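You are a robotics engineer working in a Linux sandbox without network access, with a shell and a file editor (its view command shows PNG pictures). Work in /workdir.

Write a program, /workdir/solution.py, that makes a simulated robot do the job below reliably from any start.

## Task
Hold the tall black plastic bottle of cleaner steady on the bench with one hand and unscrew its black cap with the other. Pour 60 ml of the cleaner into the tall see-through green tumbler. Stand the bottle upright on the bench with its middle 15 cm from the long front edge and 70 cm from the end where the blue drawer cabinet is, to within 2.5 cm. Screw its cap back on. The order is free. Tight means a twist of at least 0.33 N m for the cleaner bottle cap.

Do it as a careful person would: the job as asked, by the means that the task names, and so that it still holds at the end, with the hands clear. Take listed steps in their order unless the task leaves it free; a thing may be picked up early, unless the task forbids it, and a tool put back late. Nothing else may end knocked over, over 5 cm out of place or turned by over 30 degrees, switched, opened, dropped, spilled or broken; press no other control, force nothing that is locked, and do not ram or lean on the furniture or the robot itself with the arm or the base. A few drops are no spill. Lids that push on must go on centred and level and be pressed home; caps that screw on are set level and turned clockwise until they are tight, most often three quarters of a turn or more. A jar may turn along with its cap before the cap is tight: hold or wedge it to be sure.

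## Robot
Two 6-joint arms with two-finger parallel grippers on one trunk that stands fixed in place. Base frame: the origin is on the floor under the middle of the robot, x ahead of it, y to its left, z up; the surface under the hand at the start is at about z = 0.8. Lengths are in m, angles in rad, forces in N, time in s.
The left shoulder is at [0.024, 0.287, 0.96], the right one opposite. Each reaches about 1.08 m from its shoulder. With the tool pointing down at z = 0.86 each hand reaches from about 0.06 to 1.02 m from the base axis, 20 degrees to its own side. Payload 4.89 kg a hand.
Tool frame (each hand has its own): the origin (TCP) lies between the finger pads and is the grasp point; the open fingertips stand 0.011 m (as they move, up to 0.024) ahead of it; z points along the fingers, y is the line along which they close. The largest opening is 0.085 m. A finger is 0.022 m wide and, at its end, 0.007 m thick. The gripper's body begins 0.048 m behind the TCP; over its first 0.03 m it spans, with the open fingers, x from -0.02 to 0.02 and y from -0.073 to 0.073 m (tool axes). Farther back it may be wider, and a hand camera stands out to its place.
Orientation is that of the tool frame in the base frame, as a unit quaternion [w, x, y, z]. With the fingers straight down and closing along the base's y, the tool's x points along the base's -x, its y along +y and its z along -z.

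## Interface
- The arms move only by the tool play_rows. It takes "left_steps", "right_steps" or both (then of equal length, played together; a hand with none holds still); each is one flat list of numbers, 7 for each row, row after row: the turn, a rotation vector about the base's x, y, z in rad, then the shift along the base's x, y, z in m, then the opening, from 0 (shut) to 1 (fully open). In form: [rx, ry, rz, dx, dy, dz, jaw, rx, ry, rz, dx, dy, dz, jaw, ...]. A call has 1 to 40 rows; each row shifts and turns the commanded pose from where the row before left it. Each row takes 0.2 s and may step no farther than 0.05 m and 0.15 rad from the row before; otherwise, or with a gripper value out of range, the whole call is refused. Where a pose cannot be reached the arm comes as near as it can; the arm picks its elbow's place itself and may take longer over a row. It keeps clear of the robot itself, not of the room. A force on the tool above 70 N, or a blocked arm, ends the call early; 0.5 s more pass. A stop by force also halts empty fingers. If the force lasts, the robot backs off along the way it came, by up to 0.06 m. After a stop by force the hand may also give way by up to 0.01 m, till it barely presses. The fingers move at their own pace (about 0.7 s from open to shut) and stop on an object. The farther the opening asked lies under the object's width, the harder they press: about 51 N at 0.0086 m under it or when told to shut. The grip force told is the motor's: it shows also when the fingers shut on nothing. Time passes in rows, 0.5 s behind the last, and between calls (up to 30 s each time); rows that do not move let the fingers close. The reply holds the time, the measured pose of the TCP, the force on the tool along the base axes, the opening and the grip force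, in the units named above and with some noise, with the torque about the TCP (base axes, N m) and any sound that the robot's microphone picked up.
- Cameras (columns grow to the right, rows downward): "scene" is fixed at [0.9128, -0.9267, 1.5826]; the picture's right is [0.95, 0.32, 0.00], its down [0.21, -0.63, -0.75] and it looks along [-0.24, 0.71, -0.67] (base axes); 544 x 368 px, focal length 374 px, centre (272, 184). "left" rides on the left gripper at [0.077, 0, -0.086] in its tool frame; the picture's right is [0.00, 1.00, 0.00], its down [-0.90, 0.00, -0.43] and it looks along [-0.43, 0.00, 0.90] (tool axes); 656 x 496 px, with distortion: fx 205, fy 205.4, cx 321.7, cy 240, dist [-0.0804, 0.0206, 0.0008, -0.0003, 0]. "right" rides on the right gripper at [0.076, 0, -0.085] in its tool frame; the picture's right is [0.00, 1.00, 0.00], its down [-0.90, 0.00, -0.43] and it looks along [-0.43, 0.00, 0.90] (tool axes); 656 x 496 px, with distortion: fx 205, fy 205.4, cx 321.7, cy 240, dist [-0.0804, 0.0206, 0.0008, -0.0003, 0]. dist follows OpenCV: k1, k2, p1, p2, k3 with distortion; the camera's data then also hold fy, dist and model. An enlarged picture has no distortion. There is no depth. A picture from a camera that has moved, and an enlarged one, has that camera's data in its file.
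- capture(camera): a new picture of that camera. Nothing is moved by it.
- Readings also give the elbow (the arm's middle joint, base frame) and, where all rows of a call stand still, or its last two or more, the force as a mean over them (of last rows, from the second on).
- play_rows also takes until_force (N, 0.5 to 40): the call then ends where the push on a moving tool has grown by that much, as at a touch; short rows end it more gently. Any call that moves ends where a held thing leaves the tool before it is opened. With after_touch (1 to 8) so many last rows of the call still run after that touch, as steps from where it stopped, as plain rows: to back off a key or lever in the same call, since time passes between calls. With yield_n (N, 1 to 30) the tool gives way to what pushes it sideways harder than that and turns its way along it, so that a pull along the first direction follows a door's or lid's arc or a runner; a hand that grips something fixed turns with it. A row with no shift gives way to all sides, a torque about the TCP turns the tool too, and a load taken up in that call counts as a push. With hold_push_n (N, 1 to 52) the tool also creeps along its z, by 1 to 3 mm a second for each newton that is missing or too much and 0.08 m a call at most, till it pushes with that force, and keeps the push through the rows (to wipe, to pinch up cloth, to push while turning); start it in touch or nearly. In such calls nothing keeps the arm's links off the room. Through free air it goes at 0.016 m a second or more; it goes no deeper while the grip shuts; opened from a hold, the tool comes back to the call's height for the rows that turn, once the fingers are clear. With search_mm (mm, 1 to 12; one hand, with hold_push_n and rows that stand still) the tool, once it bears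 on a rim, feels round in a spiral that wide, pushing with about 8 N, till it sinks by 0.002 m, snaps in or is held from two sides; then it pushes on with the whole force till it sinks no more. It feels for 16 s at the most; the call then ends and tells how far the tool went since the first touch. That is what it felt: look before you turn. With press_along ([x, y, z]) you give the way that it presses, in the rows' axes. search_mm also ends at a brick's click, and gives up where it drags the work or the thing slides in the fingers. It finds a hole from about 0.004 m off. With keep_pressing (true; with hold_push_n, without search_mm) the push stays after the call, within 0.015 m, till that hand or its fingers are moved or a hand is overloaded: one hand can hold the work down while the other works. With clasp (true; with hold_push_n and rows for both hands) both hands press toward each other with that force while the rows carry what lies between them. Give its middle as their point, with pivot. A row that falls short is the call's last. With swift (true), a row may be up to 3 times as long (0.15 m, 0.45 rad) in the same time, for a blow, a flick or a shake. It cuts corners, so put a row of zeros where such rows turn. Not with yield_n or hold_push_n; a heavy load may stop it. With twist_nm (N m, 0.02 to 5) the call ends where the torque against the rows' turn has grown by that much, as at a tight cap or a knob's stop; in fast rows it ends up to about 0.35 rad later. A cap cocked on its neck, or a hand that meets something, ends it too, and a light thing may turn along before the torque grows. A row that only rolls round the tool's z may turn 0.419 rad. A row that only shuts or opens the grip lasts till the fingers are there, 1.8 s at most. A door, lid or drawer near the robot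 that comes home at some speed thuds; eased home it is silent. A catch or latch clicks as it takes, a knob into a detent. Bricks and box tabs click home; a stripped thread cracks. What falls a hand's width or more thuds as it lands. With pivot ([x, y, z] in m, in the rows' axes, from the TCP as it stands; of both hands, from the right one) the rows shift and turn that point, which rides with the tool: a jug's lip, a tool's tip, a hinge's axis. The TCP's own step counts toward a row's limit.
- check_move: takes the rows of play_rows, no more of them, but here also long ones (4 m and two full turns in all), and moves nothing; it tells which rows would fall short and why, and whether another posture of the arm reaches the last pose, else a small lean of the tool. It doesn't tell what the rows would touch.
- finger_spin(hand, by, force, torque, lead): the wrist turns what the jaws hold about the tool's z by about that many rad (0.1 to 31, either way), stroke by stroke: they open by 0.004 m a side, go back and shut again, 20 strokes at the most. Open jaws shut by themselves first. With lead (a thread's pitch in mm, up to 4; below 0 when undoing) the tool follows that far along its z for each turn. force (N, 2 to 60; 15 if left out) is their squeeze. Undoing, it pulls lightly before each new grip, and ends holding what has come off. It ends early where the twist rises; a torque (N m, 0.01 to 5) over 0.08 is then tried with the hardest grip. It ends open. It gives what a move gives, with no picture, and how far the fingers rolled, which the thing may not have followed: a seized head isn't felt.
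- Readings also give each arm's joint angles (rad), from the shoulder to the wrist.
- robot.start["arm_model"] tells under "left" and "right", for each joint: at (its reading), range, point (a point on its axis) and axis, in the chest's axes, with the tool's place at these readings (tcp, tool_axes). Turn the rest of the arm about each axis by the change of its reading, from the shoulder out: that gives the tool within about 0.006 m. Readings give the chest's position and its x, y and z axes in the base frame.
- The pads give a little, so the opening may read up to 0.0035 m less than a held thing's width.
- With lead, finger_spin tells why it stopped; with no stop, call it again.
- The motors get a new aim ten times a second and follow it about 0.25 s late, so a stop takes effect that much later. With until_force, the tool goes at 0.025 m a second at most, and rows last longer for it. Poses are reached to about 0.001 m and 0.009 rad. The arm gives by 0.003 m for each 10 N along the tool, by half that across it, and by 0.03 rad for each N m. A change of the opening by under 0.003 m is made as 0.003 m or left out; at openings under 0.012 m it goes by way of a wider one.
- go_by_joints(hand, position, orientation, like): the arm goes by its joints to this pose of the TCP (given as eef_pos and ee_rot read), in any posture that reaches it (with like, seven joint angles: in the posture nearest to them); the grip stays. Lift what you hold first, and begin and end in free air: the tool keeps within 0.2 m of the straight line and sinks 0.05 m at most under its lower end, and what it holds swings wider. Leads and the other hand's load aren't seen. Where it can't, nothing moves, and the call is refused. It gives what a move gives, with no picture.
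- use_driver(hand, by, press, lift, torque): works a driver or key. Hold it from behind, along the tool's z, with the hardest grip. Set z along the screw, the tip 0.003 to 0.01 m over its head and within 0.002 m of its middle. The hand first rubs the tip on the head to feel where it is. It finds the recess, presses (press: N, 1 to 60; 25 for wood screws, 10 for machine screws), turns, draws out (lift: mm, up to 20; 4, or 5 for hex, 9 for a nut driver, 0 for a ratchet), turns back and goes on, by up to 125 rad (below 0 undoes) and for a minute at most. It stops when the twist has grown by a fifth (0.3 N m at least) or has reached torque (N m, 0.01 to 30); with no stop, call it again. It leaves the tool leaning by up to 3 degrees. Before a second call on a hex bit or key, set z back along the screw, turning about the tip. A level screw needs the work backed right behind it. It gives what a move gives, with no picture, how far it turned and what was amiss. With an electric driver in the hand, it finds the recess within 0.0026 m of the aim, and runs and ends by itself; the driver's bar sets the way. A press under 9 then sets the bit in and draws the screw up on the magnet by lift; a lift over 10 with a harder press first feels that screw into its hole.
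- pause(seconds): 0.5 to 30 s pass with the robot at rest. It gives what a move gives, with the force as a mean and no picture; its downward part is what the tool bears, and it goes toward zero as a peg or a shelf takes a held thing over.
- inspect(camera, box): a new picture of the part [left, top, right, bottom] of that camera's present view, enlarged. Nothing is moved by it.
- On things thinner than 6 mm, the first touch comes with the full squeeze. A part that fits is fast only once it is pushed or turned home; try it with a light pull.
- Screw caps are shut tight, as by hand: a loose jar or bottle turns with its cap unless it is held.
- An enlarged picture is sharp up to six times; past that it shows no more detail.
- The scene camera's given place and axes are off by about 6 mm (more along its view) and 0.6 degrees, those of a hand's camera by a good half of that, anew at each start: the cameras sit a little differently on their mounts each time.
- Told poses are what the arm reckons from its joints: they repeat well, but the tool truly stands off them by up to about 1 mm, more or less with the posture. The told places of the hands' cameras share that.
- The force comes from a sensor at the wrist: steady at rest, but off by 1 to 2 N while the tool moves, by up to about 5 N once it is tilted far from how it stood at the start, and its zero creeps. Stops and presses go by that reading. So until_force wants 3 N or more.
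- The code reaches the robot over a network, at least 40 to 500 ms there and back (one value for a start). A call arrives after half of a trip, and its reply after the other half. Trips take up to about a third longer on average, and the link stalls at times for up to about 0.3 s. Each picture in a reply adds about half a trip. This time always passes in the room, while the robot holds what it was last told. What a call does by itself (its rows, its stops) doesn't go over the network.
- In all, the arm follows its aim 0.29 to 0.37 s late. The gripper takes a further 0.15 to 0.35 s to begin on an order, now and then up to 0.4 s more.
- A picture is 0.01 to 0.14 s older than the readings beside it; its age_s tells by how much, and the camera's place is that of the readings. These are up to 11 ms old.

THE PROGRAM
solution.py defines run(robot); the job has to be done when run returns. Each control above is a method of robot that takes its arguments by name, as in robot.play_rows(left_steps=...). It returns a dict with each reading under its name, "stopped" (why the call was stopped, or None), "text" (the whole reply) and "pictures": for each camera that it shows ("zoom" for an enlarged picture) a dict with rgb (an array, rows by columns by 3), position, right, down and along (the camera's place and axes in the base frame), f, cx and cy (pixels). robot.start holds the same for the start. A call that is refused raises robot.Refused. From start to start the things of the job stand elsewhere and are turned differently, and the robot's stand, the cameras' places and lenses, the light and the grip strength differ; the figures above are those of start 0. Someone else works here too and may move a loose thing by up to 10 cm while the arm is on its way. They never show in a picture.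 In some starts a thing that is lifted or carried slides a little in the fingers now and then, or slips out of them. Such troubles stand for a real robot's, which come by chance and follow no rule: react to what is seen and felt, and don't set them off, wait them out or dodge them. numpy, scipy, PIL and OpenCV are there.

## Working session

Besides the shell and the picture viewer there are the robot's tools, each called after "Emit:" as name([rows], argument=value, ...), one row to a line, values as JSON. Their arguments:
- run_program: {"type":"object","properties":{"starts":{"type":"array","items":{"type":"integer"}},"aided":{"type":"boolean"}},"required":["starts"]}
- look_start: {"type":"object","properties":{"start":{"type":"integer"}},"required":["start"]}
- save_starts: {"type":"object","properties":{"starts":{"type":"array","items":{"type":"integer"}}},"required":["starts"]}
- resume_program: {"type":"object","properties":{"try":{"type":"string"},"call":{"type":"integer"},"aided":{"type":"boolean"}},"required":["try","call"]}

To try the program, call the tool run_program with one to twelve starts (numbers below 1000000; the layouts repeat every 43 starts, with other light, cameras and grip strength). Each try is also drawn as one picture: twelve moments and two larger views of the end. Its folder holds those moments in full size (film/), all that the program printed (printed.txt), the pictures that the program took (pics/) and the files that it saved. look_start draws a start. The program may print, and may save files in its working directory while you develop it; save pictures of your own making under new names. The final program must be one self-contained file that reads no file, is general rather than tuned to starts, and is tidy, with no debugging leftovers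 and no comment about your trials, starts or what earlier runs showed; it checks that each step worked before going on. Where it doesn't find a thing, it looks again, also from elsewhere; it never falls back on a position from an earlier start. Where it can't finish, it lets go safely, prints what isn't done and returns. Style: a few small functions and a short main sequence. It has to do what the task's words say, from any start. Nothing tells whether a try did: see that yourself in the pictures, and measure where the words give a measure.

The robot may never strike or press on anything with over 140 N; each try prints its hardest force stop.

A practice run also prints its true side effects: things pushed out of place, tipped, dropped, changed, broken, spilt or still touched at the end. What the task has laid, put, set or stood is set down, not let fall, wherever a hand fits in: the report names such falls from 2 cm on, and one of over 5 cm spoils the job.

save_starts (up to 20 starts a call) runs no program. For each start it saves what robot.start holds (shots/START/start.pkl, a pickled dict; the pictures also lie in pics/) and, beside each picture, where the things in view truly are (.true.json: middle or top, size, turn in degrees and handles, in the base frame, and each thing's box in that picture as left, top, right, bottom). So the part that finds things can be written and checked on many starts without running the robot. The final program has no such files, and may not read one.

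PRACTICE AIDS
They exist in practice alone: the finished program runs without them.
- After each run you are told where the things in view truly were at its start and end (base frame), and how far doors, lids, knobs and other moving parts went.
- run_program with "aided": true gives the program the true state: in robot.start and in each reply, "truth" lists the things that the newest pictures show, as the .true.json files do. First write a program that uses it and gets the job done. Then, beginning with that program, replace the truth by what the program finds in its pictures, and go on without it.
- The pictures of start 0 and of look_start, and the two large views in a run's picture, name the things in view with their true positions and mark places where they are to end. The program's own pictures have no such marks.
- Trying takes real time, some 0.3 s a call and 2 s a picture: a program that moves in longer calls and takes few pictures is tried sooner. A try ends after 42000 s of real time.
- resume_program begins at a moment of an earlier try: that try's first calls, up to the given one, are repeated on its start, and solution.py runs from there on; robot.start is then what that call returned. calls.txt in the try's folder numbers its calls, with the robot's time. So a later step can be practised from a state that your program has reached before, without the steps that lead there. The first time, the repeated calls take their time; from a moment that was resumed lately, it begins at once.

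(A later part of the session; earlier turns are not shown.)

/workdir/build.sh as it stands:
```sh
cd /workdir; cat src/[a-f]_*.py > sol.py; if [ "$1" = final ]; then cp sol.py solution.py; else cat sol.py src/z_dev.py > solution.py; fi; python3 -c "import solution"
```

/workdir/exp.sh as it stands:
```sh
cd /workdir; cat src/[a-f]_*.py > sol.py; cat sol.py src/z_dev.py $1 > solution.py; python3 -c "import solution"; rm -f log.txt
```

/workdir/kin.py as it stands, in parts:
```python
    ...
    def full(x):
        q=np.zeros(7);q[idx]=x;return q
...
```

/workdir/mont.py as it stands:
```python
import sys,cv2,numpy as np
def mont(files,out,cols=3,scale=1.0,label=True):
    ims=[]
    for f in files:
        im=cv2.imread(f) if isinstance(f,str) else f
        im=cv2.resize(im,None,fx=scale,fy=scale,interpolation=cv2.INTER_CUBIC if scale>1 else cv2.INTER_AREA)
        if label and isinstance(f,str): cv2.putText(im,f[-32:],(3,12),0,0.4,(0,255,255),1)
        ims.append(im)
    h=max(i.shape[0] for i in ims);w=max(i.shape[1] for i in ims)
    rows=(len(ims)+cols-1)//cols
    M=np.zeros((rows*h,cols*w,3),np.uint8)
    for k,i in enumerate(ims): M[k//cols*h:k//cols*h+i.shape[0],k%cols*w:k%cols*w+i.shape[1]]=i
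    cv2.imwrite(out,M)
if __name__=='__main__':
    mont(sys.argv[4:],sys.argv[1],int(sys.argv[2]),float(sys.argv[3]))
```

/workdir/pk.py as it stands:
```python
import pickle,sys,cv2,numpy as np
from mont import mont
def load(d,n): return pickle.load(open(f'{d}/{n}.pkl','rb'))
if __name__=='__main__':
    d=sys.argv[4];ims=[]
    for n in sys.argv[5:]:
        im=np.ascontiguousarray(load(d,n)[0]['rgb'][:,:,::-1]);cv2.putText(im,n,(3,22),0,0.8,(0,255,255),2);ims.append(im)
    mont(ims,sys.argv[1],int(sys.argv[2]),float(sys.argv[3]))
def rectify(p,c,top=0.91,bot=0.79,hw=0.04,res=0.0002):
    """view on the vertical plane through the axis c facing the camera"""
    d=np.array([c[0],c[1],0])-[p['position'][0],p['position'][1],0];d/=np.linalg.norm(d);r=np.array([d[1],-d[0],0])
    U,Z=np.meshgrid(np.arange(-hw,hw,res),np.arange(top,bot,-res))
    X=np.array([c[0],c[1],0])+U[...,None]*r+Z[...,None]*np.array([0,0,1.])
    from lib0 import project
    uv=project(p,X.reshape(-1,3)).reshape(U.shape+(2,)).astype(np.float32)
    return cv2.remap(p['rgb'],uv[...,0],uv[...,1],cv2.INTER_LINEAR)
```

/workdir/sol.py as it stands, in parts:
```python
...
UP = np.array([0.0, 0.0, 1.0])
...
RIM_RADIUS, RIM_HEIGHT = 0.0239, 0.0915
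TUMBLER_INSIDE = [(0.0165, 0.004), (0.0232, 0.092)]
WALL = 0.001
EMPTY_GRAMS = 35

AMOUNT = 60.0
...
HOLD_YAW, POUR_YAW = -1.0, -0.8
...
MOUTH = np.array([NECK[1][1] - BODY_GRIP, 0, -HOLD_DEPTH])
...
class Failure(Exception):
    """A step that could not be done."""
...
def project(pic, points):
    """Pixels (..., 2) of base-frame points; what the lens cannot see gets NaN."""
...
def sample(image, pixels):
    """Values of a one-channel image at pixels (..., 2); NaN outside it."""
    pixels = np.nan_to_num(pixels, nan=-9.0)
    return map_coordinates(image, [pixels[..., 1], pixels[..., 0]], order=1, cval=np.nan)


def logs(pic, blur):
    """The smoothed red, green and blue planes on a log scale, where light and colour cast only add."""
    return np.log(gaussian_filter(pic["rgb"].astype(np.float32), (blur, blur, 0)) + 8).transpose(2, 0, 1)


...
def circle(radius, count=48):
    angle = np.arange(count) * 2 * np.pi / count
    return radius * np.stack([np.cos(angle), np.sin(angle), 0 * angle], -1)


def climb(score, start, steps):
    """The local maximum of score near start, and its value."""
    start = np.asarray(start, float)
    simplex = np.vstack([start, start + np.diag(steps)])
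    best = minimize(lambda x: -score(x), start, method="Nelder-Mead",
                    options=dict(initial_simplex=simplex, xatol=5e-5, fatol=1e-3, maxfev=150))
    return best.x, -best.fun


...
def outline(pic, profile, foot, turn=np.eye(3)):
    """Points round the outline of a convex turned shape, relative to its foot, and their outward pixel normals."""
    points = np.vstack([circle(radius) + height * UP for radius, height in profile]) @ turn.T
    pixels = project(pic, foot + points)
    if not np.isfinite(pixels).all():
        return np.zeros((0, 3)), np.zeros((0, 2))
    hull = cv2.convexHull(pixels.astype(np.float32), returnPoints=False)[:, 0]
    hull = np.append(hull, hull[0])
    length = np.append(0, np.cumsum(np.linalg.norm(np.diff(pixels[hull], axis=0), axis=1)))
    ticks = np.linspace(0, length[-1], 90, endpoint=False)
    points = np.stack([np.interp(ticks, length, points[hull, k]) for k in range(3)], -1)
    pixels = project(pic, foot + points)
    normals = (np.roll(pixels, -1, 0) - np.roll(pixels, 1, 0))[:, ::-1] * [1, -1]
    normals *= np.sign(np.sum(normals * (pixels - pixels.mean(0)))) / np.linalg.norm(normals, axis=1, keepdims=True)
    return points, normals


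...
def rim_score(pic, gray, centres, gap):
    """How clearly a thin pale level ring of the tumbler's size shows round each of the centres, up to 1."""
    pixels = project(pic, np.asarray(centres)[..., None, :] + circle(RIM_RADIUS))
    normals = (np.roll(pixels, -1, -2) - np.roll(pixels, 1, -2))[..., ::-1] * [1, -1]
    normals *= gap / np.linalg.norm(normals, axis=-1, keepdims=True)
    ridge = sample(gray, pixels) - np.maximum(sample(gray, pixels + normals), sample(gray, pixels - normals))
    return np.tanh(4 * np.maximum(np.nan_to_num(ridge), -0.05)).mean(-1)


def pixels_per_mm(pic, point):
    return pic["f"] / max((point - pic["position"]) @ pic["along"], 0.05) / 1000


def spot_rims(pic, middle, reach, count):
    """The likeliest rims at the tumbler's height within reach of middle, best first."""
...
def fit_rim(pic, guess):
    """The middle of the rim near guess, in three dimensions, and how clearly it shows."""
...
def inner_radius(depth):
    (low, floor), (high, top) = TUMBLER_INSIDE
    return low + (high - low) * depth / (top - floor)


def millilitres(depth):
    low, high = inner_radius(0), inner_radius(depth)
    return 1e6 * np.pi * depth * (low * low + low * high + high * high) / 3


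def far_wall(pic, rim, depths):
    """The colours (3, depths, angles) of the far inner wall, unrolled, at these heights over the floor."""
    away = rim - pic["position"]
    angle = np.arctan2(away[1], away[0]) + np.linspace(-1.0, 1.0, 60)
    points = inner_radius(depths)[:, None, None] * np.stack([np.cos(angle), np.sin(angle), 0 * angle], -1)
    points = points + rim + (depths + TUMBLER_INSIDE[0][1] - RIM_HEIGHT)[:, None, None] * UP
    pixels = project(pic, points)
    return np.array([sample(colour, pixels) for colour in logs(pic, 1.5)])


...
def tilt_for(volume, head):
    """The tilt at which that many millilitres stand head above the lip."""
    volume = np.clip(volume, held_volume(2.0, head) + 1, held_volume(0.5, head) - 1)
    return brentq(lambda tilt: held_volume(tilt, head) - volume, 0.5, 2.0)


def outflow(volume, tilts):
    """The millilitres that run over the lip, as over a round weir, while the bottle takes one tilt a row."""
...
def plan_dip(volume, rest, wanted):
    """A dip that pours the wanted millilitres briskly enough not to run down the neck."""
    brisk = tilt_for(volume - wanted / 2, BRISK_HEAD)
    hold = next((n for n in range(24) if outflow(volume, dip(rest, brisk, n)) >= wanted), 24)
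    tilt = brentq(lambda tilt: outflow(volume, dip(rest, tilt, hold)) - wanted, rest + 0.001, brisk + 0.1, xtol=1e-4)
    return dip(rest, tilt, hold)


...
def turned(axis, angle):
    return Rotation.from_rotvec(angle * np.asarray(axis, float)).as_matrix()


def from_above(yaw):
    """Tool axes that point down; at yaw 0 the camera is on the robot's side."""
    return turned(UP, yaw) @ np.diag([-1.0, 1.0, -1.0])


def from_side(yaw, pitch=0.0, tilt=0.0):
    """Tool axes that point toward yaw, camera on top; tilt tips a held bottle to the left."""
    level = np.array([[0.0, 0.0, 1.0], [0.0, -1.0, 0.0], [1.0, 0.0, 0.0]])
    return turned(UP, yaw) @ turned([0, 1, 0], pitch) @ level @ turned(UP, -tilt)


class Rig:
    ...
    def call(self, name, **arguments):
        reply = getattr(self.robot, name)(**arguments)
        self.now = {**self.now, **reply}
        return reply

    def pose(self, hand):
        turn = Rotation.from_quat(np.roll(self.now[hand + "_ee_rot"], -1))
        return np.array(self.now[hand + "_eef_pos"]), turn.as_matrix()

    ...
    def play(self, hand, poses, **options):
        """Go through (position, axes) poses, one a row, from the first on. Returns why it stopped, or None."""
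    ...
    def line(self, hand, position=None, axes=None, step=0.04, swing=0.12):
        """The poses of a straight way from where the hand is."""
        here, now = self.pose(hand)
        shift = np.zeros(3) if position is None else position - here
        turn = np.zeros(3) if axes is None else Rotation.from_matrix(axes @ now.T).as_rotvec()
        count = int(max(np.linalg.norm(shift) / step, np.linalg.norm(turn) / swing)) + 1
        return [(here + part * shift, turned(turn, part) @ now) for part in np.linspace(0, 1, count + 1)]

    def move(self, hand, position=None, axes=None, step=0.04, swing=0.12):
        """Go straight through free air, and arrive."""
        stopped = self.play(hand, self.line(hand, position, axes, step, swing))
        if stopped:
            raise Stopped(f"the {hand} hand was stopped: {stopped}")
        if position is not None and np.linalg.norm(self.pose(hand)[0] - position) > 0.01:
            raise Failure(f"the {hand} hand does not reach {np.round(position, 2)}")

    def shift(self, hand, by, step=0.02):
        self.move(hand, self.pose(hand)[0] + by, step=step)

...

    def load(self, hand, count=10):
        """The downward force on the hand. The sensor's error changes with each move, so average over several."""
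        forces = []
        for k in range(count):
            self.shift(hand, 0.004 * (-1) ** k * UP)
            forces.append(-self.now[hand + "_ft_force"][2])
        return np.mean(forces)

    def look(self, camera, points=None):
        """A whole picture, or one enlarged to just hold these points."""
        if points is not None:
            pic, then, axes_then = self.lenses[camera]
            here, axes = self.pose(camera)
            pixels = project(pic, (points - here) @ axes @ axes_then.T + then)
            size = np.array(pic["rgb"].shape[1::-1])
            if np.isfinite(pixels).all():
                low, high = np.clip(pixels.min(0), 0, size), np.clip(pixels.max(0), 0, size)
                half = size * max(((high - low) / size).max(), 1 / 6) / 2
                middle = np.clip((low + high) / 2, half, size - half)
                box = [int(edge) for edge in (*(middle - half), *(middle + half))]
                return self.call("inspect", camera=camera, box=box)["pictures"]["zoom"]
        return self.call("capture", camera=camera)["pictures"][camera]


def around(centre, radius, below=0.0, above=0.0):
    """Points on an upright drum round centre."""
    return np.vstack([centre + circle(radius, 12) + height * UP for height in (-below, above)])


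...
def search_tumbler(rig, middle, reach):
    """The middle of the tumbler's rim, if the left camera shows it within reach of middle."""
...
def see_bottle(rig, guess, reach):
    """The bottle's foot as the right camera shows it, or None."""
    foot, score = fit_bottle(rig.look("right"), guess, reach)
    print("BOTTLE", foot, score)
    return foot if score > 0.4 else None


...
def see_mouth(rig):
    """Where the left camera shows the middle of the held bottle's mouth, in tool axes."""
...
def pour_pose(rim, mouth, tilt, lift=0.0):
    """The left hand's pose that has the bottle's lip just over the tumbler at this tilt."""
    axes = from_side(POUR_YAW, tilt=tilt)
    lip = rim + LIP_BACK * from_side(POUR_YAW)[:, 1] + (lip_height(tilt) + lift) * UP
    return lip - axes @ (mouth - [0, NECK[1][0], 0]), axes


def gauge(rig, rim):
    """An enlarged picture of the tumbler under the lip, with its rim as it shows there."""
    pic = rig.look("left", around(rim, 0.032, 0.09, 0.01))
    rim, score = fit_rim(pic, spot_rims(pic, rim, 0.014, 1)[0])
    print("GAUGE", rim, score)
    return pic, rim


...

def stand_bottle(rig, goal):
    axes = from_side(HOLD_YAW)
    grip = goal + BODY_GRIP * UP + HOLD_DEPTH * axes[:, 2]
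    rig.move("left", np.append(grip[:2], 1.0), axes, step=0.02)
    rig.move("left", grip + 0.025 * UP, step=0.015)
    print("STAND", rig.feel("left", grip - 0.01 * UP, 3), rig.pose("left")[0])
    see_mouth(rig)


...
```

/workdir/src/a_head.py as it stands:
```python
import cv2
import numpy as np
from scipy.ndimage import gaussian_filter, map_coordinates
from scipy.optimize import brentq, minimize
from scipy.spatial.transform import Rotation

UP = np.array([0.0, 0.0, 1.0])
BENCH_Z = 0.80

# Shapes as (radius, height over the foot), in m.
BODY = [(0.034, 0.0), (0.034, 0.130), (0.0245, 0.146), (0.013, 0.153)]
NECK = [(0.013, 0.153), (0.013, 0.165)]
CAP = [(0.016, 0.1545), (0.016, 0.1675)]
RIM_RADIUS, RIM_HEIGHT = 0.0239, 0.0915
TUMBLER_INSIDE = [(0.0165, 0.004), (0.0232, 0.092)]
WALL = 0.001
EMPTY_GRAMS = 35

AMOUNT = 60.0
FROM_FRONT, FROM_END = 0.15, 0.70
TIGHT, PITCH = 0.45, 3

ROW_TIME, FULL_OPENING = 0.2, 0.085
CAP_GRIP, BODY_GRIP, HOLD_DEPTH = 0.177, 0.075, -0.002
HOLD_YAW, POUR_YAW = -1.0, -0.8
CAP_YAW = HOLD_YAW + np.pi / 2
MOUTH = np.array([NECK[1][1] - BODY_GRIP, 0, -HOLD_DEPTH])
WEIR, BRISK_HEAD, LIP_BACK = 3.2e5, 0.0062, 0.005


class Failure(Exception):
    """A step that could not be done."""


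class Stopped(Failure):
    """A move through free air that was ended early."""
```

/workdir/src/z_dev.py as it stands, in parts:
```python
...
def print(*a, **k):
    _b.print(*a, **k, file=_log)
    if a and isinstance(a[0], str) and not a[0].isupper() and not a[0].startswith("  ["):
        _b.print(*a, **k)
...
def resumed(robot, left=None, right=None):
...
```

Emit:
resume_program(try="runs/013_start1", call=67)

```text
start 1: the program ran to its end; ended at 281 s after 67 calls; force stops 0; side effects: cleaner bottle/cap is still touched; picture: runs/015_start1/film.png
truly, at the start (base frame, m): cleaner bottle middle [0.499, 0.006, 0.882], turned -171.0 degrees; rinse tumbler middle [0.847, 0.118, 0.846], turned -90.0 degrees; front bench strip top [0.43, -0.05, 0.8], turned -90.0 degrees; spray trigger middle [0.725, 0.55, 0.897], slid to -0.0 (shut 0.0, open 0.003); cleaner bottle cap middle [0.499, 0.006, 0.962], turned -171.0 degrees; whole airbrush middle [0.715, 0.55, 0.877], turned -90.0 degrees; blue paint bottle cap middle [0.865, 0.295, 0.865], turned -90.0 degrees; green paint jar cap middle [0.847, 0.186, 0.872], turned -15.0 degrees; regulator knob middle [0.891, 0.5, 0.984], turned to 0.0 degrees (shut 0.0, open 280.0); needle case middle [0.734, 0.144, 0.808], turned 69.0 degrees; teal paint bottle cap middle [0.889, 0.161, 0.897], turned -90.0 degrees; blue paint bottle middle [0.865, 0.295, 0.834], turned -90.0 degrees; red paint bottle cap middle [0.895, 0.245, 0.865], turned -90.0 degrees; air hose middle [0.695, 0.547, 0.813]; green paint jar middle [0.847, 0.186, 0.837], turned -15.0 degrees; air valve middle [0.686, 0.069, 0.806], turned 51.0 degrees
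truly, at the end (base frame, m): cleaner bottle middle [0.438, -0.155, 0.882], turned -166.0 degrees; rinse tumbler middle [0.847, 0.118, 0.846], turned -90.0 degrees; front bench strip top [0.43, -0.05, 0.8], turned -90.0 degrees; cleaner bottle cap middle [0.433, -0.329, 0.991], turned -171.0 degrees; big cleaning brush middle [0.689, -0.13, 0.804], turned -4.0 degrees; small cleaning brush middle [0.674, -0.117, 0.803], turned -51.0 degrees; airbrush handle middle [0.657, 0.024, 0.806], turned -6.0 degrees; wooden clay tool middle [0.724, -0.199, 0.805], turned -94.0 degrees; small plastic cup middle [0.717, -0.052, 0.816], turned -90.0 degrees; airbrush body middle [0.706, 0.003, 0.808], turned 101.0 degrees; steel pick middle [0.731, -0.217, 0.803], turned -85.0 degrees; sculpting spatula middle [0.739, -0.228, 0.802], turned -84.0 degrees; paper towel middle [0.725, -0.032, 0.803], its own corners [[0.6, 0.106, 0.8], [0.597, -0.148, 0.8], [0.849, -0.177, 0.8], [0.844, 0.09, 0.833]], 100% lying open; blue paintbrush middle [0.739, -0.136, 0.803], turned -58.0 degrees; air valve middle [0.686, 0.069, 0.806], turned 51.0 degrees; pliers handle middle [0.754, -0.248, 0.806], turned to -0.0 degrees (shut 0.0, open 28.0)
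truly, parts that move: spray trigger slides from 0 (shut) to 3 (open) mm: -0 at the start, -0 to -0 on the way, -0 at the end; regulator knob turns from 0 (shut) to 280 (open) degrees: 0 at the start, 0 to 0 on the way, 0 at the end; pliers handle turns from 0 (shut) to 28 (open) degrees: -0 at the start, -0 to -0 on the way, -0 at the end
pose [ 0.4322 -0.1458  0.8753] 0.0639 0.0321
w [-0.21  0.2  -2.98] -2.93 [-0.03 -0.03  0.  ] [0.  0.  0.1] -0.54
w [ 0.19  0.19 -2.41] -2.48 [ 0.    0.01 -0.03] [0. 0. 0.] -0.17
w [ 0.08  0.03 -2.59] -2.59 [ 0.03  0.02 -0.01] [-0.5  0.3  0.5] 0.11
w [ 0.2   0.11 -2.54] -2.49 [ 0.    0.01 -0.03] [0.  0.1 0. ] -0.18
w [ 0.09 -0.3  -2.71] -2.69 [ 0.01  0.02 -0.03] [-0.1 -0.1  0. ] -0.18
w [ 0.07  0.12 -1.81] -1.77 [ 0.05  0.01 -0.01] [ 0.  -0.2  0.7] 0.58
w [-0.16 -0.08 -2.18] -2.17 [ 0.05  0.04 -0.01] [0.2 0.  1.1] 0.19
w [ 0.04 -0.29 -2.32] -2.3 [0.06 0.05 0.02] [-0.6  0.4  0.3] 0.08
```

```bash
cd /workdir && python3 -c "import matplotlib; print(matplotlib.__version__)"; cat > t3.py <<'E'
import numpy as np,cv2,sys
from pk import load
from sol import *
from mont import mont
def ring_steps(pic,rim,depths,gapmm=0.5):
    scale=pixels_per_mm(pic,rim-0.04*UP)
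    gray=logs(pic,max(0.7,0.3*scale)).mean(0)
    pts=inner_radius(depths)[:,None,None]*circle(1,120)+rim+(depths+0.004-RIM_HEIGHT)[:,None,None]*UP
    px=project(pic,pts)
    n=(np.roll(px,-1,-2)-np.roll(px,1,-2))[...,::-1]*[1,-1]
    n/=np.linalg.norm(n,axis=-1,keepdims=True)
    n*=np.sign(np.nansum(n*(px-np.nanmean(px,1,keepdims=True)),axis=(1,2)))[:,None,None]
    g=max(1.2,gapmm*scale)
    return np.nan_to_num(sample(gray,px-g*n)-sample(gray,px+g*n))
def plot(curves,depths,h=160):
    im=np.full((h,len(depths)*2,3),255,np.uint8)
    for c,col in curves:
        pts=np.stack([np.arange(len(c))*2,h*0.7-c*h*0.9],-1).astype(np.int32);cv2.polylines(im,[pts],False,col,1)
    cv2.line(im,(0,int(h*.7)),(9999,int(h*.7)),(200,200,200))
    return im
if __name__=='__main__':
  depths=np.arange(0,0.08,0.0004)
  ims=[]
  for d,ns,g in (('runs/013_start1',['p89','p92','p95','p98','p101'],[0.8414,0.1232,0.8931]),('runs/013_start2',['p89','p92','p95','p98','p101','p104'],[0.8957,0.0208,0.8945])):
    E=None
    for n in ns:
        p=load(d,n)[0];rim,_=fit_rim(p,np.array(g))
        S=ring_steps(p,rim,depths)
        if E is None:E=S;continue
        sc=np.tanh((S-E)/0.03).mean(1);s0=np.tanh(S/0.03).mean(1)
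        k=sc.argmax();print(d,n,round(millilitres(depths[k]),1),sc.max().round(2))
        vis=np.clip(128+(S-E).T*1500,0,255).astype(np.uint8);vis=cv2.cvtColor(cv2.resize(vis,None,fx=2,fy=1.5),cv2.COLOR_GRAY2BGR)
        ims.append(np.vstack([plot([(sc,(0,0,255)),(s0,(255,0,0))],depths),vis]))
  mont(ims,'v/a.png',4,1.0)
E
python3 t3.py
```

```text
runs/013_start1 p92 48.8 0.25
runs/013_start1 p95 1.4 0.53
runs/013_start1 p98 1.4 0.54
runs/013_start1 p101 48.3 0.64
runs/013_start2 p92 2.8 0.19
runs/013_start2 p95 2.1 0.4
runs/013_start2 p98 1.4 0.79
runs/013_start2 p101 1.4 0.7
runs/013_start2 p104 1.4 0.75Traceback (most recent call last):
  File "<string>", line 1, in <module>
    import matplotlib; print(matplotlib.__version__)
    ^^^^^^^^^^^^^^^^^
ModuleNotFoundError: No module named 'matplotlib'
```

View /workdir/v/a.png

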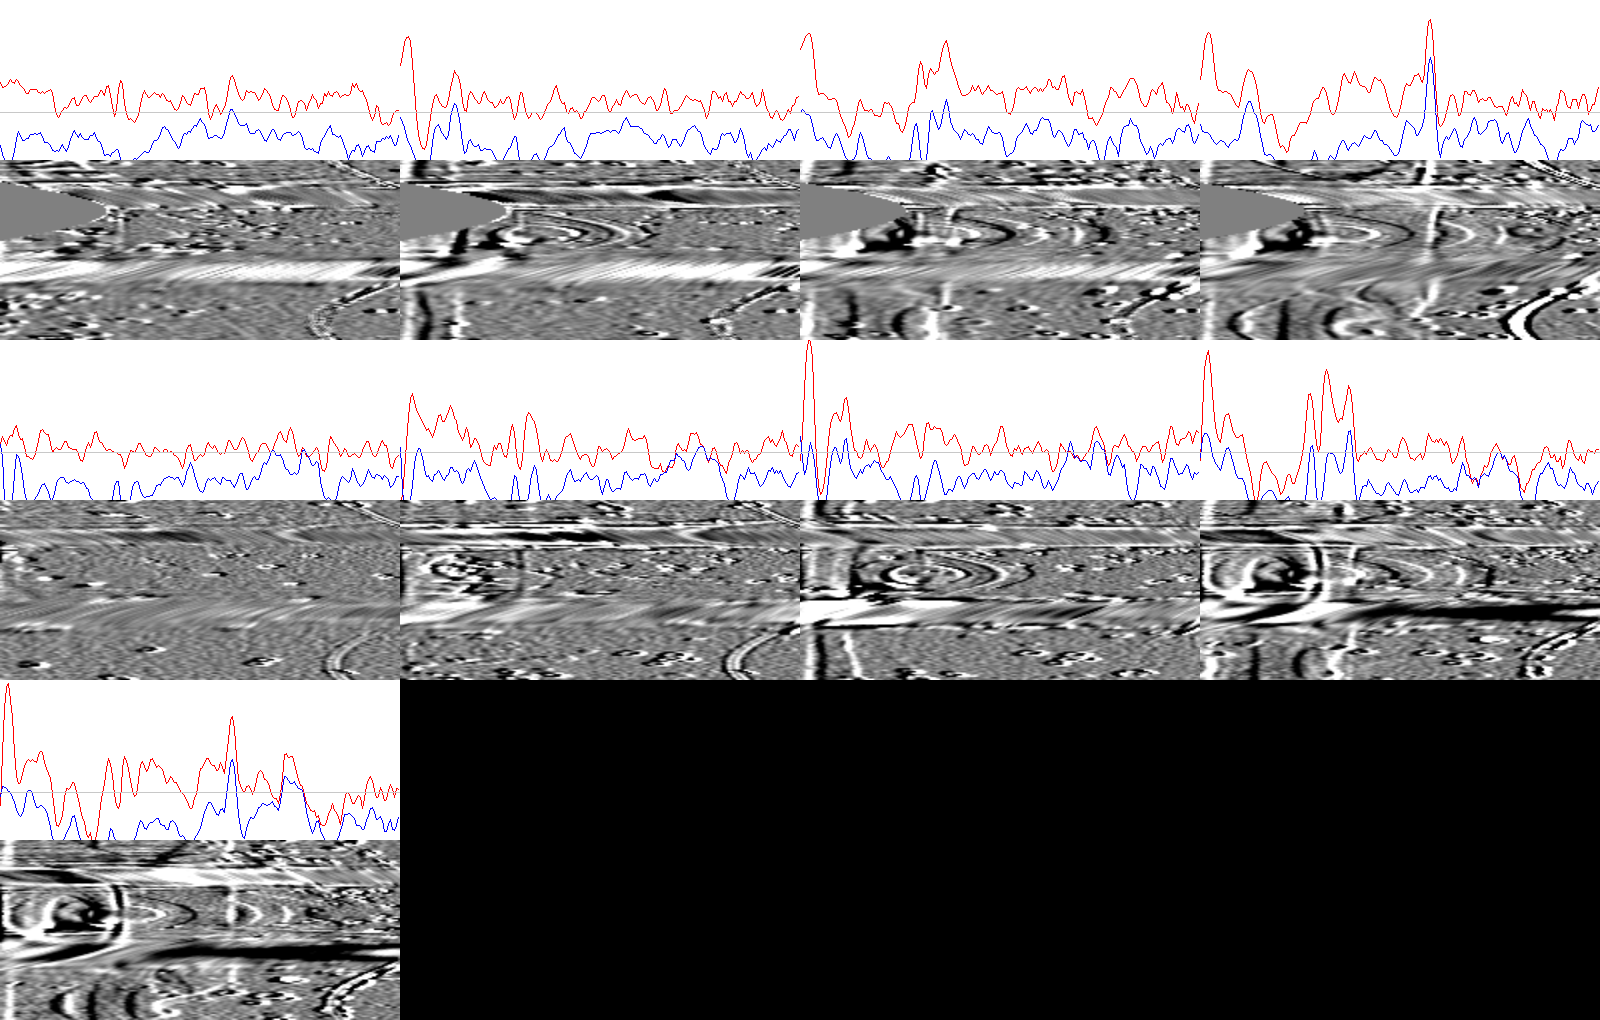

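```bash
cd /workdir && python3 - <<'E'
import re
s=open('src/e_rig.py').read()
s=s.replace('''            if np.isfinite(pixels).all():
                low, high = np.clip(pixels.min(0), 0, size), np.clip(pixels.max(0), 0, size)''','''            if np.isfinite(pixels).any():
                low, high = np.clip(np.nanmin(pixels, 0), 0, size), np.clip(np.nanmax(pixels, 0), 0, size)''')
open('src/e_rig.py','w').write(s)
E
cat > x2.py <<'E'
def run(robot):
    rig = resumed(robot, left=0.0, right=0.0)
    rim = np.array([0.8414,0.1232,0.8931]); mouth=np.array([0.0895,0.0006,0.0036])
    volume=228.; rest = tilt_for(volume, 0) - 0.12
    home, axes = pour_pose(rim, mouth, rest)
    print("rest", np.degrees(rest), home)
    level = from_side(POUR_YAW)
    # right camera
    az=np.radians(-165); d=np.array([np.cos(az),np.sin(az),0])
    raxes = turned(UP, az+np.pi) @ turned([0,1,0], -0.8) @ from_above(0)
    rig.move("right", np.array([0.42,-0.15,1.0]), raxes)
    rig.move("right", np.append((rim+0.36*d)[:2],0.92), raxes)
    def views(tag):
        rig.call("pause", seconds=4)
        print("TAG", tag)
        rig.look("left", around(rim, 0.032, 0.09, 0.01))
        for back, side in ((0.08,0.02),(0.17,0.05)):
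            rig.move("left", home - back*level[:,2] + side*level[:,1], axes, step=0.02)
            rig.call("pause", seconds=1)
            rig.look("left", around(rim, 0.032, 0.09, 0.01))
        rig.move("left", home + 0.12*UP, axes, step=0.02)
        rig.look("right", around(rim, 0.032, 0.09, 0.01))
        rig.move("left", home, axes, step=0.02)
        rig.call("pause", seconds=1)
    rig.move("left", home, axes, step=0.01)
    views(0)
    for k in range(3):
        tilts = plan_dip(volume, rest, 20)
        rig.play("left", [pour_pose(rim, mouth, tilt) for tilt in tilts])
        volume -= 20
        views(k+1)
E
sh exp.sh x2.py; python3 - <<'E'
from sol import *
print(from_side(POUR_YAW), turned([0,1,0], -0.8) @ from_above(0))
E
```

```text
[[ 0.         -0.71735609  0.69670671]
 [ 0.         -0.69670671 -0.71735609]
 [ 1.          0.          0.        ]] [[-0.69670671  0.          0.71735609]
 [ 0.          1.          0.        ]
 [-0.71735609  0.         -0.69670671]]
```

```bash
cd /workdir && sed -i 's/rim+0.36\*d/rim+0.45*d/; s/\[0.42,-0.15,1.0\]/[0.40,-0.15,1.0]/' x2.py && sh exp.sh x2.py
```

```text
(no output)
```

Emit:
resume_program(try="runs/013_start1", call=89)

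```text
start 1: the program ran to its end; ended at 293 s after 57 calls; force stops 0; side effects: cleaner bottle tipped; cleaner bottle is still touched; cleaner bottle/cap is still touched; picture: runs/016_start1/film.png
truly, at the start (base frame, m): cleaner bottle middle [0.499, 0.006, 0.882], turned -171.0 degrees; rinse tumbler middle [0.847, 0.118, 0.846], turned -90.0 degrees; front bench strip top [0.43, -0.05, 0.8], turned -90.0 degrees; spray trigger middle [0.725, 0.55, 0.897], slid to -0.0 (shut 0.0, open 0.003); cleaner bottle cap middle [0.499, 0.006, 0.962], turned -171.0 degrees; whole airbrush middle [0.715, 0.55, 0.877], turned -90.0 degrees; blue paint bottle cap middle [0.865, 0.295, 0.865], turned -90.0 degrees; green paint jar cap middle [0.847, 0.186, 0.872], turned -15.0 degrees; regulator knob middle [0.891, 0.5, 0.984], turned to 0.0 degrees (shut 0.0, open 280.0); needle case middle [0.734, 0.144, 0.808], turned 69.0 degrees; teal paint bottle cap middle [0.889, 0.161, 0.897], turned -90.0 degrees; blue paint bottle middle [0.865, 0.295, 0.834], turned -90.0 degrees; red paint bottle cap middle [0.895, 0.245, 0.865], turned -90.0 degrees; air hose middle [0.695, 0.547, 0.813]; green paint jar middle [0.847, 0.186, 0.837], turned -15.0 degrees; air valve middle [0.686, 0.069, 0.806], turned 51.0 degrees
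truly, at the end (base frame, m): cleaner bottle middle [0.777, 0.062, 0.913], turned 163.0 degrees; rinse tumbler middle [0.847, 0.118, 0.846], turned -90.0 degrees; front bench strip top [0.43, -0.05, 0.8], turned -90.0 degrees; cleaner bottle cap middle [0.418, 0.01, 0.908], turned 163.0 degrees; airbrush trigger middle [0.758, 0.082, 0.807], turned -90.0 degrees; nozzle head middle [0.753, 0.052, 0.804], turned -169.0 degrees; needle cap middle [0.754, 0.068, 0.803], turned -90.0 degrees; needle spring middle [0.742, 0.053, 0.803], turned 8.0 degrees; airbrush needle middle [0.77, 0.019, 0.801], turned 4.0 degrees; needle guide middle [0.729, 0.061, 0.803], turned -174.0 degrees; chuck nut middle [0.714, 0.075, 0.804], turned 179.0 degrees; case cap middle [0.801, 0.118, 0.808], turned 69.0 degrees; spring guide middle [0.706, 0.052, 0.805], turned 9.0 degrees; cup lid middle [0.858, 0.026, 0.827], turned -90.0 degrees; green mixing cup middle [0.851, 0.074, 0.815], turned -90.0 degrees; air valve middle [0.686, 0.069, 0.806], turned 51.0 degrees
truly, parts that move: spray trigger slides from 0 (shut) to 3 (open) mm: -0 at the start, -0 to -0 on the way, -0 at the end; regulator knob turns from 0 (shut) to 280 (open) degrees: 0 at the start, 0 to 0 on the way, 0 at the end; pliers handle turns from 0 (shut) to 28 (open) degrees: -0 at the start, -0 to -0 on the way, -0 at the end
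rest 76.48580891066895 [0.7708 0.0597 0.9105]
```

```bash
cd /workdir && cat runs/016_start1/log.txt | cut -c1-120 | head -40; cat > t2.py <<'E'
import numpy as np,cv2,sys,glob,re
from pk import load
from mont import mont
d='runs/016_start1'
ns=sorted((re.search(r'(p\d+)\.pkl',f).group(1) for f in glob.glob(d+'/p*.pkl')),key=lambda s:int(s[1:]))
ims=[]
for k,n in enumerate(ns):
    p=load(d,n)[0];im=p['rgb'][:,:,::-1].astype(np.float32)
    im=np.clip((im-10)*1.6,0,255).astype(np.uint8)
    im=np.ascontiguousarray(np.rot90(im) if k%4<3 else im[:,80:576])
    ims.append(im)
mont(ims[:4]+ims[8:12]+ims[12:],'v/a.png',4,0.65)
E
python3 t2.py
```

```text
rest 76.48580891066895 [0.7708 0.0597 0.9105]
TAG 0
  [p5 t=198.7 left ]
  [p8 t=203.0 left ]
  [p11 t=207.4 left ]
  [p13 t=211.2 right ]
TAG 1
  [p18 t=224.2 left ]
  [p21 t=228.7 left ]
  [p24 t=233.2 left ]
  [p26 t=236.9 right ]
TAG 2
  [p31 t=249.8 left ]
  [p34 t=254.3 left ]
  [p37 t=258.7 left ]
  [p39 t=262.4 right ]
TAG 3
  [p44 t=275.4 left ]
  [p47 t=279.8 left ]
  [p50 t=284.2 left ]
  [p52 t=287.9 right ]
```

View /workdir/v/a.png

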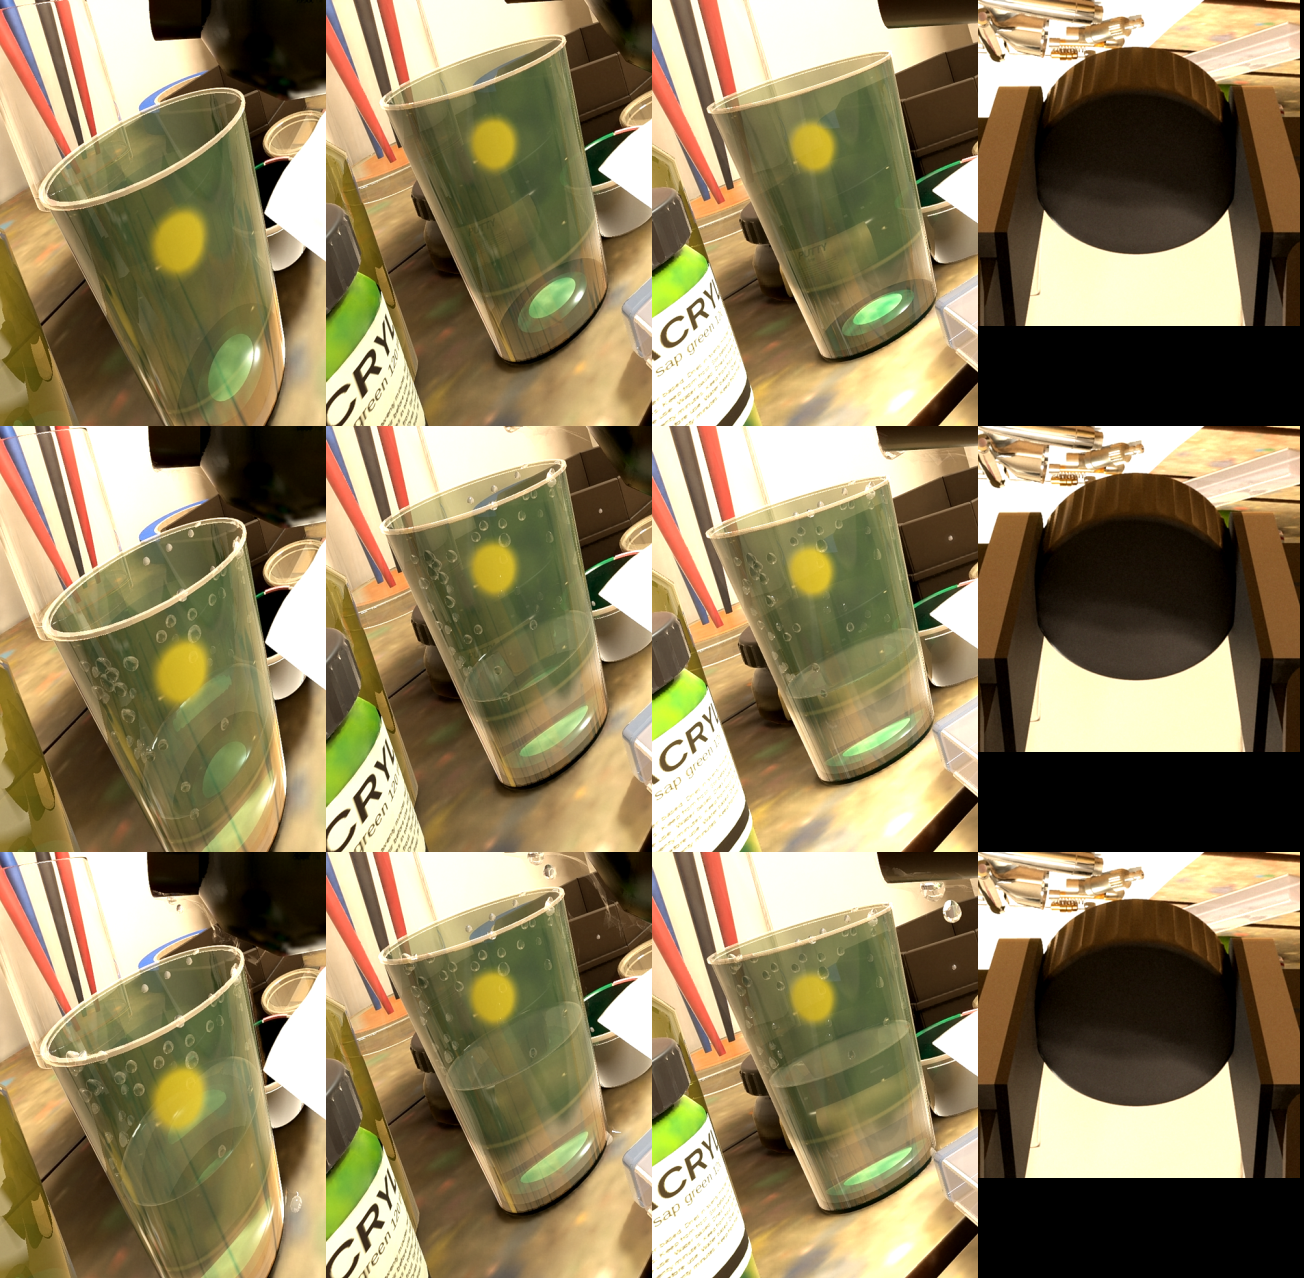

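```bash
cd /workdir && cat > t4.py <<'E'
from t3 import *
depths=np.arange(0,0.08,0.0004)
ims=[];d='runs/016_start1'
for ns in (['p5','p18','p31','p44'],['p8','p21','p34','p47'],['p11','p24','p37','p50']):
    E=None
    for n in ns:
        p=load(d,n)[0];g=np.array([0.8414,0.1232,0.8931]);rim,s=fit_rim(p,spot_rims(p,g,0.014,1)[0])
        S=ring_steps(p,rim,depths)
        if E is None:E=S;print(rim,s,p['position']);continue
        sc=np.tanh((S-E)/0.06).mean(1);s0=np.tanh(S/0.06).mean(1)
        k=sc.argmax();print(d,n,rim.round(4),round(s,2),round(millilitres(depths[k]),1),sc.max().round(2))
        vis=np.clip(128+(S-E).T*1000,0,255).astype(np.uint8);vis=cv2.cvtColor(cv2.resize(vis,None,fx=2,fy=1.2),cv2.COLOR_GRAY2BGR)
        ims.append(np.vstack([plot([(sc,(0,0,255)),(s0,(255,0,0))],depths),vis]))
mont(ims,'v/a.png',3,1.0)
E
python3 t4.py
```

```text
[0.84121727 0.12324872 0.89320355] 0.7198066711425781 [0.765  0.173  0.9284]
runs/016_start1 p18 [0.8415 0.1232 0.893 ] 0.71 1.4 0.46
runs/016_start1 p31 [0.8413 0.1234 0.893 ] 0.74 1.4 0.46
runs/016_start1 p44 [0.8414 0.1231 0.8931] 0.69 1.4 0.47
[0.83691726 0.12577189 0.89401864] 0.3637523651123047 [0.6947 0.217  0.9281]
runs/016_start1 p21 [0.8392 0.1242 0.8931] 0.34 2.1 0.61
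runs/016_start1 p34 [0.8377 0.1254 0.8938] 0.34 2.4 0.67
runs/016_start1 p47 [0.8389 0.1246 0.8934] 0.36 2.1 0.61
[0.84232055 0.12282275 0.89239843] 0.17765693366527557 [0.6106 0.2609 0.9288]
runs/016_start1 p24 [0.8325 0.1274 0.8943] 0.18 0.3 0.66
runs/016_start1 p37 [0.843  0.1224 0.8924] 0.18 0.0 0.72
runs/016_start1 p50 [0.853  0.1158 0.8908] 0.17 40.9 0.84
```

View /workdir/v/a.png

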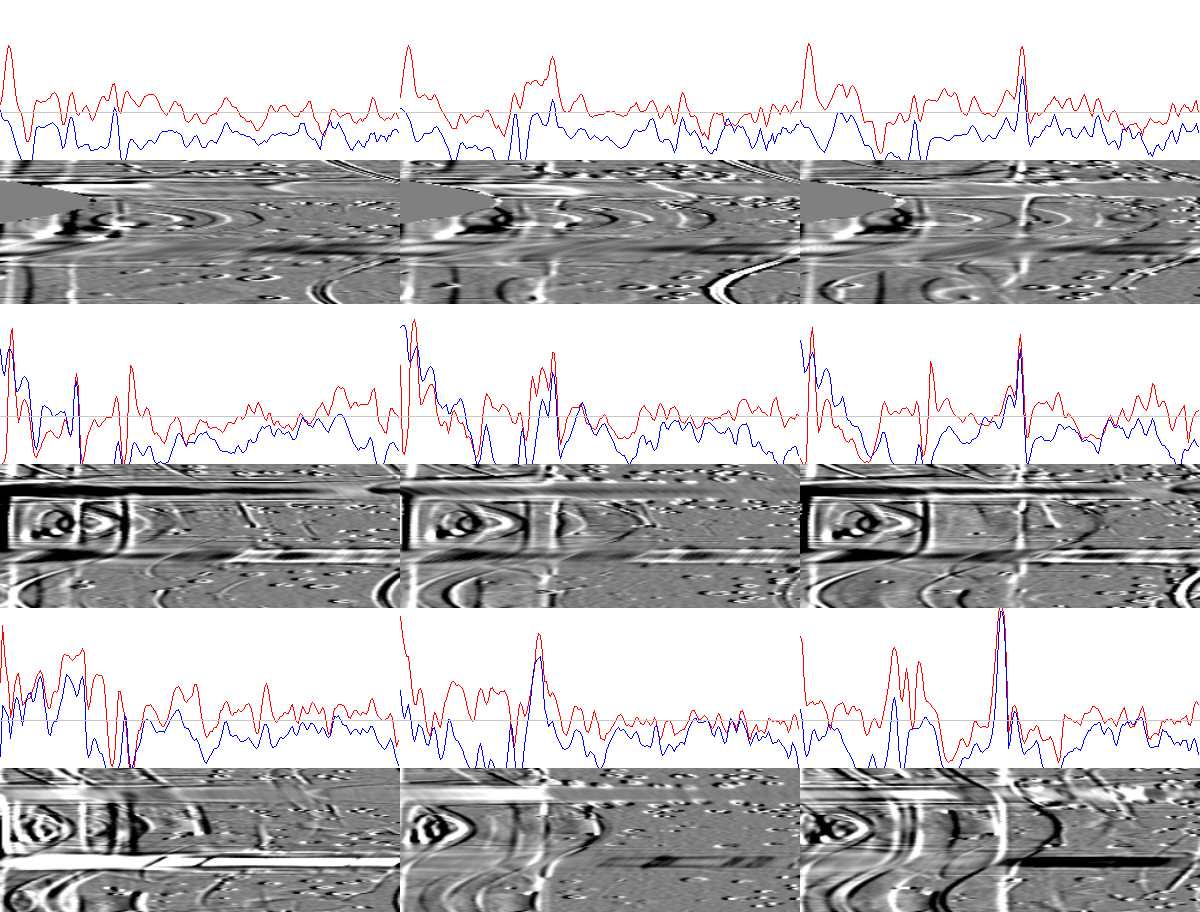

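```bash
cd /workdir && python3 - <<'E'
s=open('src/c_vision2.py').read()
i=s.index('def far_wall')
s=s[:i]+'''def align_rim(pic, rim):
    """The known rim, shifted a little across the line of sight to where this picture shows it."""
    scale = pixels_per_mm(pic, rim)
    across = np.cross(UP, rim - pic["position"])
    ticks = np.arange(-0.003, 0.0031, 0.00025)
    shifts = ticks[:, None, None] * across / np.linalg.norm(across) + ticks[:, None] * UP
    rims = rim + shifts.reshape(-1, 3)
    return rims[rim_score(pic, logs(pic, 0.3 * scale).mean(0), rims, 1.3 * scale).argmax()]


def level_scores(pic, rim, depths):
    """For each depth, up to 1: how clearly a pale level disc, the liquid's surface, fills the tumbler there."""
    scale = pixels_per_mm(pic, rim)
    gray = logs(pic, 0.3 * scale).mean(0)
    heights = depths + TUMBLER_INSIDE[0][1] - RIM_HEIGHT
    pixels = project(pic, rim + inner_radius(depths)[:, None, None] * circle(1, 120) + heights[:, None, None] * UP)
    outward = 0.5 * scale * ring_normals(pixels)
    step = sample(gray, pixels - outward) - sample(gray, pixels + outward)
    return np.tanh(np.nan_to_num(step) / 0.06).mean(1)


def read_level(pic, rim):
    """The millilitres in the tumbler, or None where no surface shows above its patterned foot."""
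    depths = np.arange(0.018, 0.08, 0.0002)
    scores = level_scores(pic, align_rim(pic, rim), depths)
    print("LEVEL", millilitres(depths[scores.argmax()]), scores.max(), rim, align_rim(pic, rim) - rim)
    return millilitres(depths[scores.argmax()]) if scores.max() > 0.3 else None


'''
s=s.replace('''    normals = (np.roll(pixels, -1, -2) - np.roll(pixels, 1, -2))[..., ::-1] * [1, -1]
    normals *= gap / np.linalg.norm(normals, axis=-1, keepdims=True)
''','''    normals = gap * ring_normals(pixels)
''')
open('src/c_vision2.py','w').write(s)
s=open('src/b_vision.py').read()
s=s.replace('''def climb(''','''def ring_normals(pixels):
    """Outward unit normals of closed curves (..., points, 2)."""
    normals = (np.roll(pixels, -1, -2) - np.roll(pixels, 1, -2))[..., ::-1] * [1, -1]
    sense = np.sign(np.nansum(normals * (pixels - np.roll(pixels, pixels.shape[-2] // 2, -2)), (-2, -1), keepdims=True))
    return sense * normals / np.linalg.norm(normals, axis=-1, keepdims=True)


def climb(''')
s=s.replace('''    pixels = project(pic, foot + points)
    normals = (np.roll(pixels, -1, 0) - np.roll(pixels, 1, 0))[:, ::-1] * [1, -1]
    normals *= np.sign(np.sum(normals * (pixels - pixels.mean(0)))) / np.linalg.norm(normals, axis=1, keepdims=True)
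    return points, normals
''','''    return points, ring_normals(project(pic, foot + points))
''')
open('src/b_vision.py','w').write(s)

s=open('src/f_steps.py').read()
s=s.replace("return foot if score > 0.4 else None","return foot if score > 0.3 else None")
i=s.index('def gauge');j=s.index('def stand_bottle')
s=s[:i]+'''def see_rim(rig, rim):
    """The rim near where it was, from the left camera close by; None if it is not there."""
    pic = rig.look("left", around(rim, 0.045, 0.06, 0.01))
    rim, score = fit_rim(pic, spot_rims(pic, rim, 0.02, 1)[0])
    print("NEAR", rim, score)
    return rim if score > 0.4 else None


def aim(rig, rim, rest):
    """Bring the lip down over the tumbler, at a tilt that does not pour yet. Returns rim and mouth."""
    mouth = MOUTH
    for _ in range(4):
        for lift in (0.06, 0.02, 0.0):
            rig.move("left", *pour_pose(rim, mouth, rest, lift), step=0.012, swing=0.04)
            mouth, seen = see_mouth(rig), see_rim(rig, rim)
            if seen is None:
                break
            rim = seen
        else:
            return rim, mouth
        rig.move("left", *pour_pose(rim, mouth, rest, 0.08), step=0.012)
        seen = search_tumbler(rig, rim, 0.13)
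        rim = rim if seen is None else seen
    raise Failure("the tumbler was not found under the bottle")


def gauge(rig, rim, mouth, rest):
    """Back away, to see the liquid's surface at the flat angle where it shines, and read it."""
    position, axes = pour_pose(rim, mouth, rest)
    rig.move("left", position + from_side(POUR_YAW) @ [0, 0.05, -0.17], axes, step=0.015)
    rig.call("pause", seconds=3)
    return read_level(rig.look("left", around(rim, 0.032, 0.095, 0.01)), rim)


def pour(rig, rim, volume, tare):
    rig.shift("left", 0.015 * UP, step=0.005)
    weight = rig.load("left") - tare
    print("LEFTLOAD", weight)
    volume = (volume + weight / 9.81 * 1000 - EMPTY_GRAMS) / 2
    rig.move("left", np.append(rig.pose("left")[0][:2], 1.0), step=0.015)
    rig.move("left", np.append(rim[:2] + [-0.3, 0], 1.0), from_side(POUR_YAW), step=0.02)
    rim = search_tumbler(rig, rim, 0.13)
    rest = tilt_for(volume, 0) - 0.12
    rig.move("left", *pour_pose(rim, MOUTH, 0.6, 0.08), step=0.02, swing=0.05)
    rim, mouth = aim(rig, rim, rest)
    gauge(rig, rim, mouth, rest)
    poured = 0.0
    for _ in range(6):
        missing = AMOUNT - poured
        if missing < 4:
            break
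        rim, mouth = aim(rig, rim, rest)
        rig.move("left", *pour_pose(rim, mouth, rest), step=0.005)
        rig.call("pause", seconds=1)
        tilts = plan_dip(volume, rest, min(missing, 32))
        rig.play("left", [pour_pose(rim, mouth, tilt) for tilt in tilts])
        rig.call("pause", seconds=3)
        rig.look("left", around(rim, 0.04, 0.09, 0.03))
        level = gauge(rig, rim, mouth, rest)
        gain = (poured + 10 if level is None else level) - poured
        print("DIP", [round(volume, 1), np.round(tilts, 4).tolist(), round(outflow(volume, tilts), 1), level])
        print("dip: volume", round(volume), "expected", round(outflow(volume, tilts), 1), "level", level)
        volume = brentq(lambda v: outflow(v, tilts) - max(gain, 1), volume - 150, volume + 150, xtol=0.2) - gain
        poured += gain
    rig.move("left", rig.pose("left")[0] + 0.08 * UP, from_side(POUR_YAW, tilt=rest - 0.3), step=0.015, swing=0.05)
    rig.move("left", np.append(rim[:2] + [-0.3, 0], 1.0), from_side(POUR_YAW), step=0.02, swing=0.05)


'''+s[j:]
open('src/f_steps.py','w').write(s)
s=open('src/e_rig.py').read()
s=s.replace("def load(self, hand, count=10)","def load(self, hand, count=16)")
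s=s.replace("        return np.mean(forces)",'        print("LOAD", hand, np.mean(forces), np.std(forces))\n        return np.mean(forces)')
open('src/e_rig.py','w').write(s)
E
sed -i 's/^EMPTY_GRAMS = 35/EMPTY_GRAMS = 45/' src/a_head.py; sh build.sh; rm -f log.txt; cat > t4.py <<'E'
from sol import *
from pk import load
np.set_printoptions(precision=4,suppress=True)
d='runs/016_start1'
for n in ['p11','p24','p37','p50']:
    print(read_level(load(d,n)[0],np.array([0.8414,0.1232,0.8931])))
E
python3 t4.py
```

```text
LEVEL 26.306150875548465 0.15783115 [0.8414 0.1232 0.8931] [-0.0006 -0.0011 -0.0002]
None
LEVEL 49.29426137830692 -0.029398566 [0.8414 0.1232 0.8931] [ 0.0003  0.0004 -0.0005]
None
LEVEL 27.394067189900966 0.38317394 [0.8414 0.1232 0.8931] [ 0.0001  0.0002 -0.0002]
27.394067189900966
LEVEL 44.06718934843539 0.74847335 [0.8414 0.1232 0.8931] [ 0.0003  0.0004 -0.0002]
44.06718934843539
```

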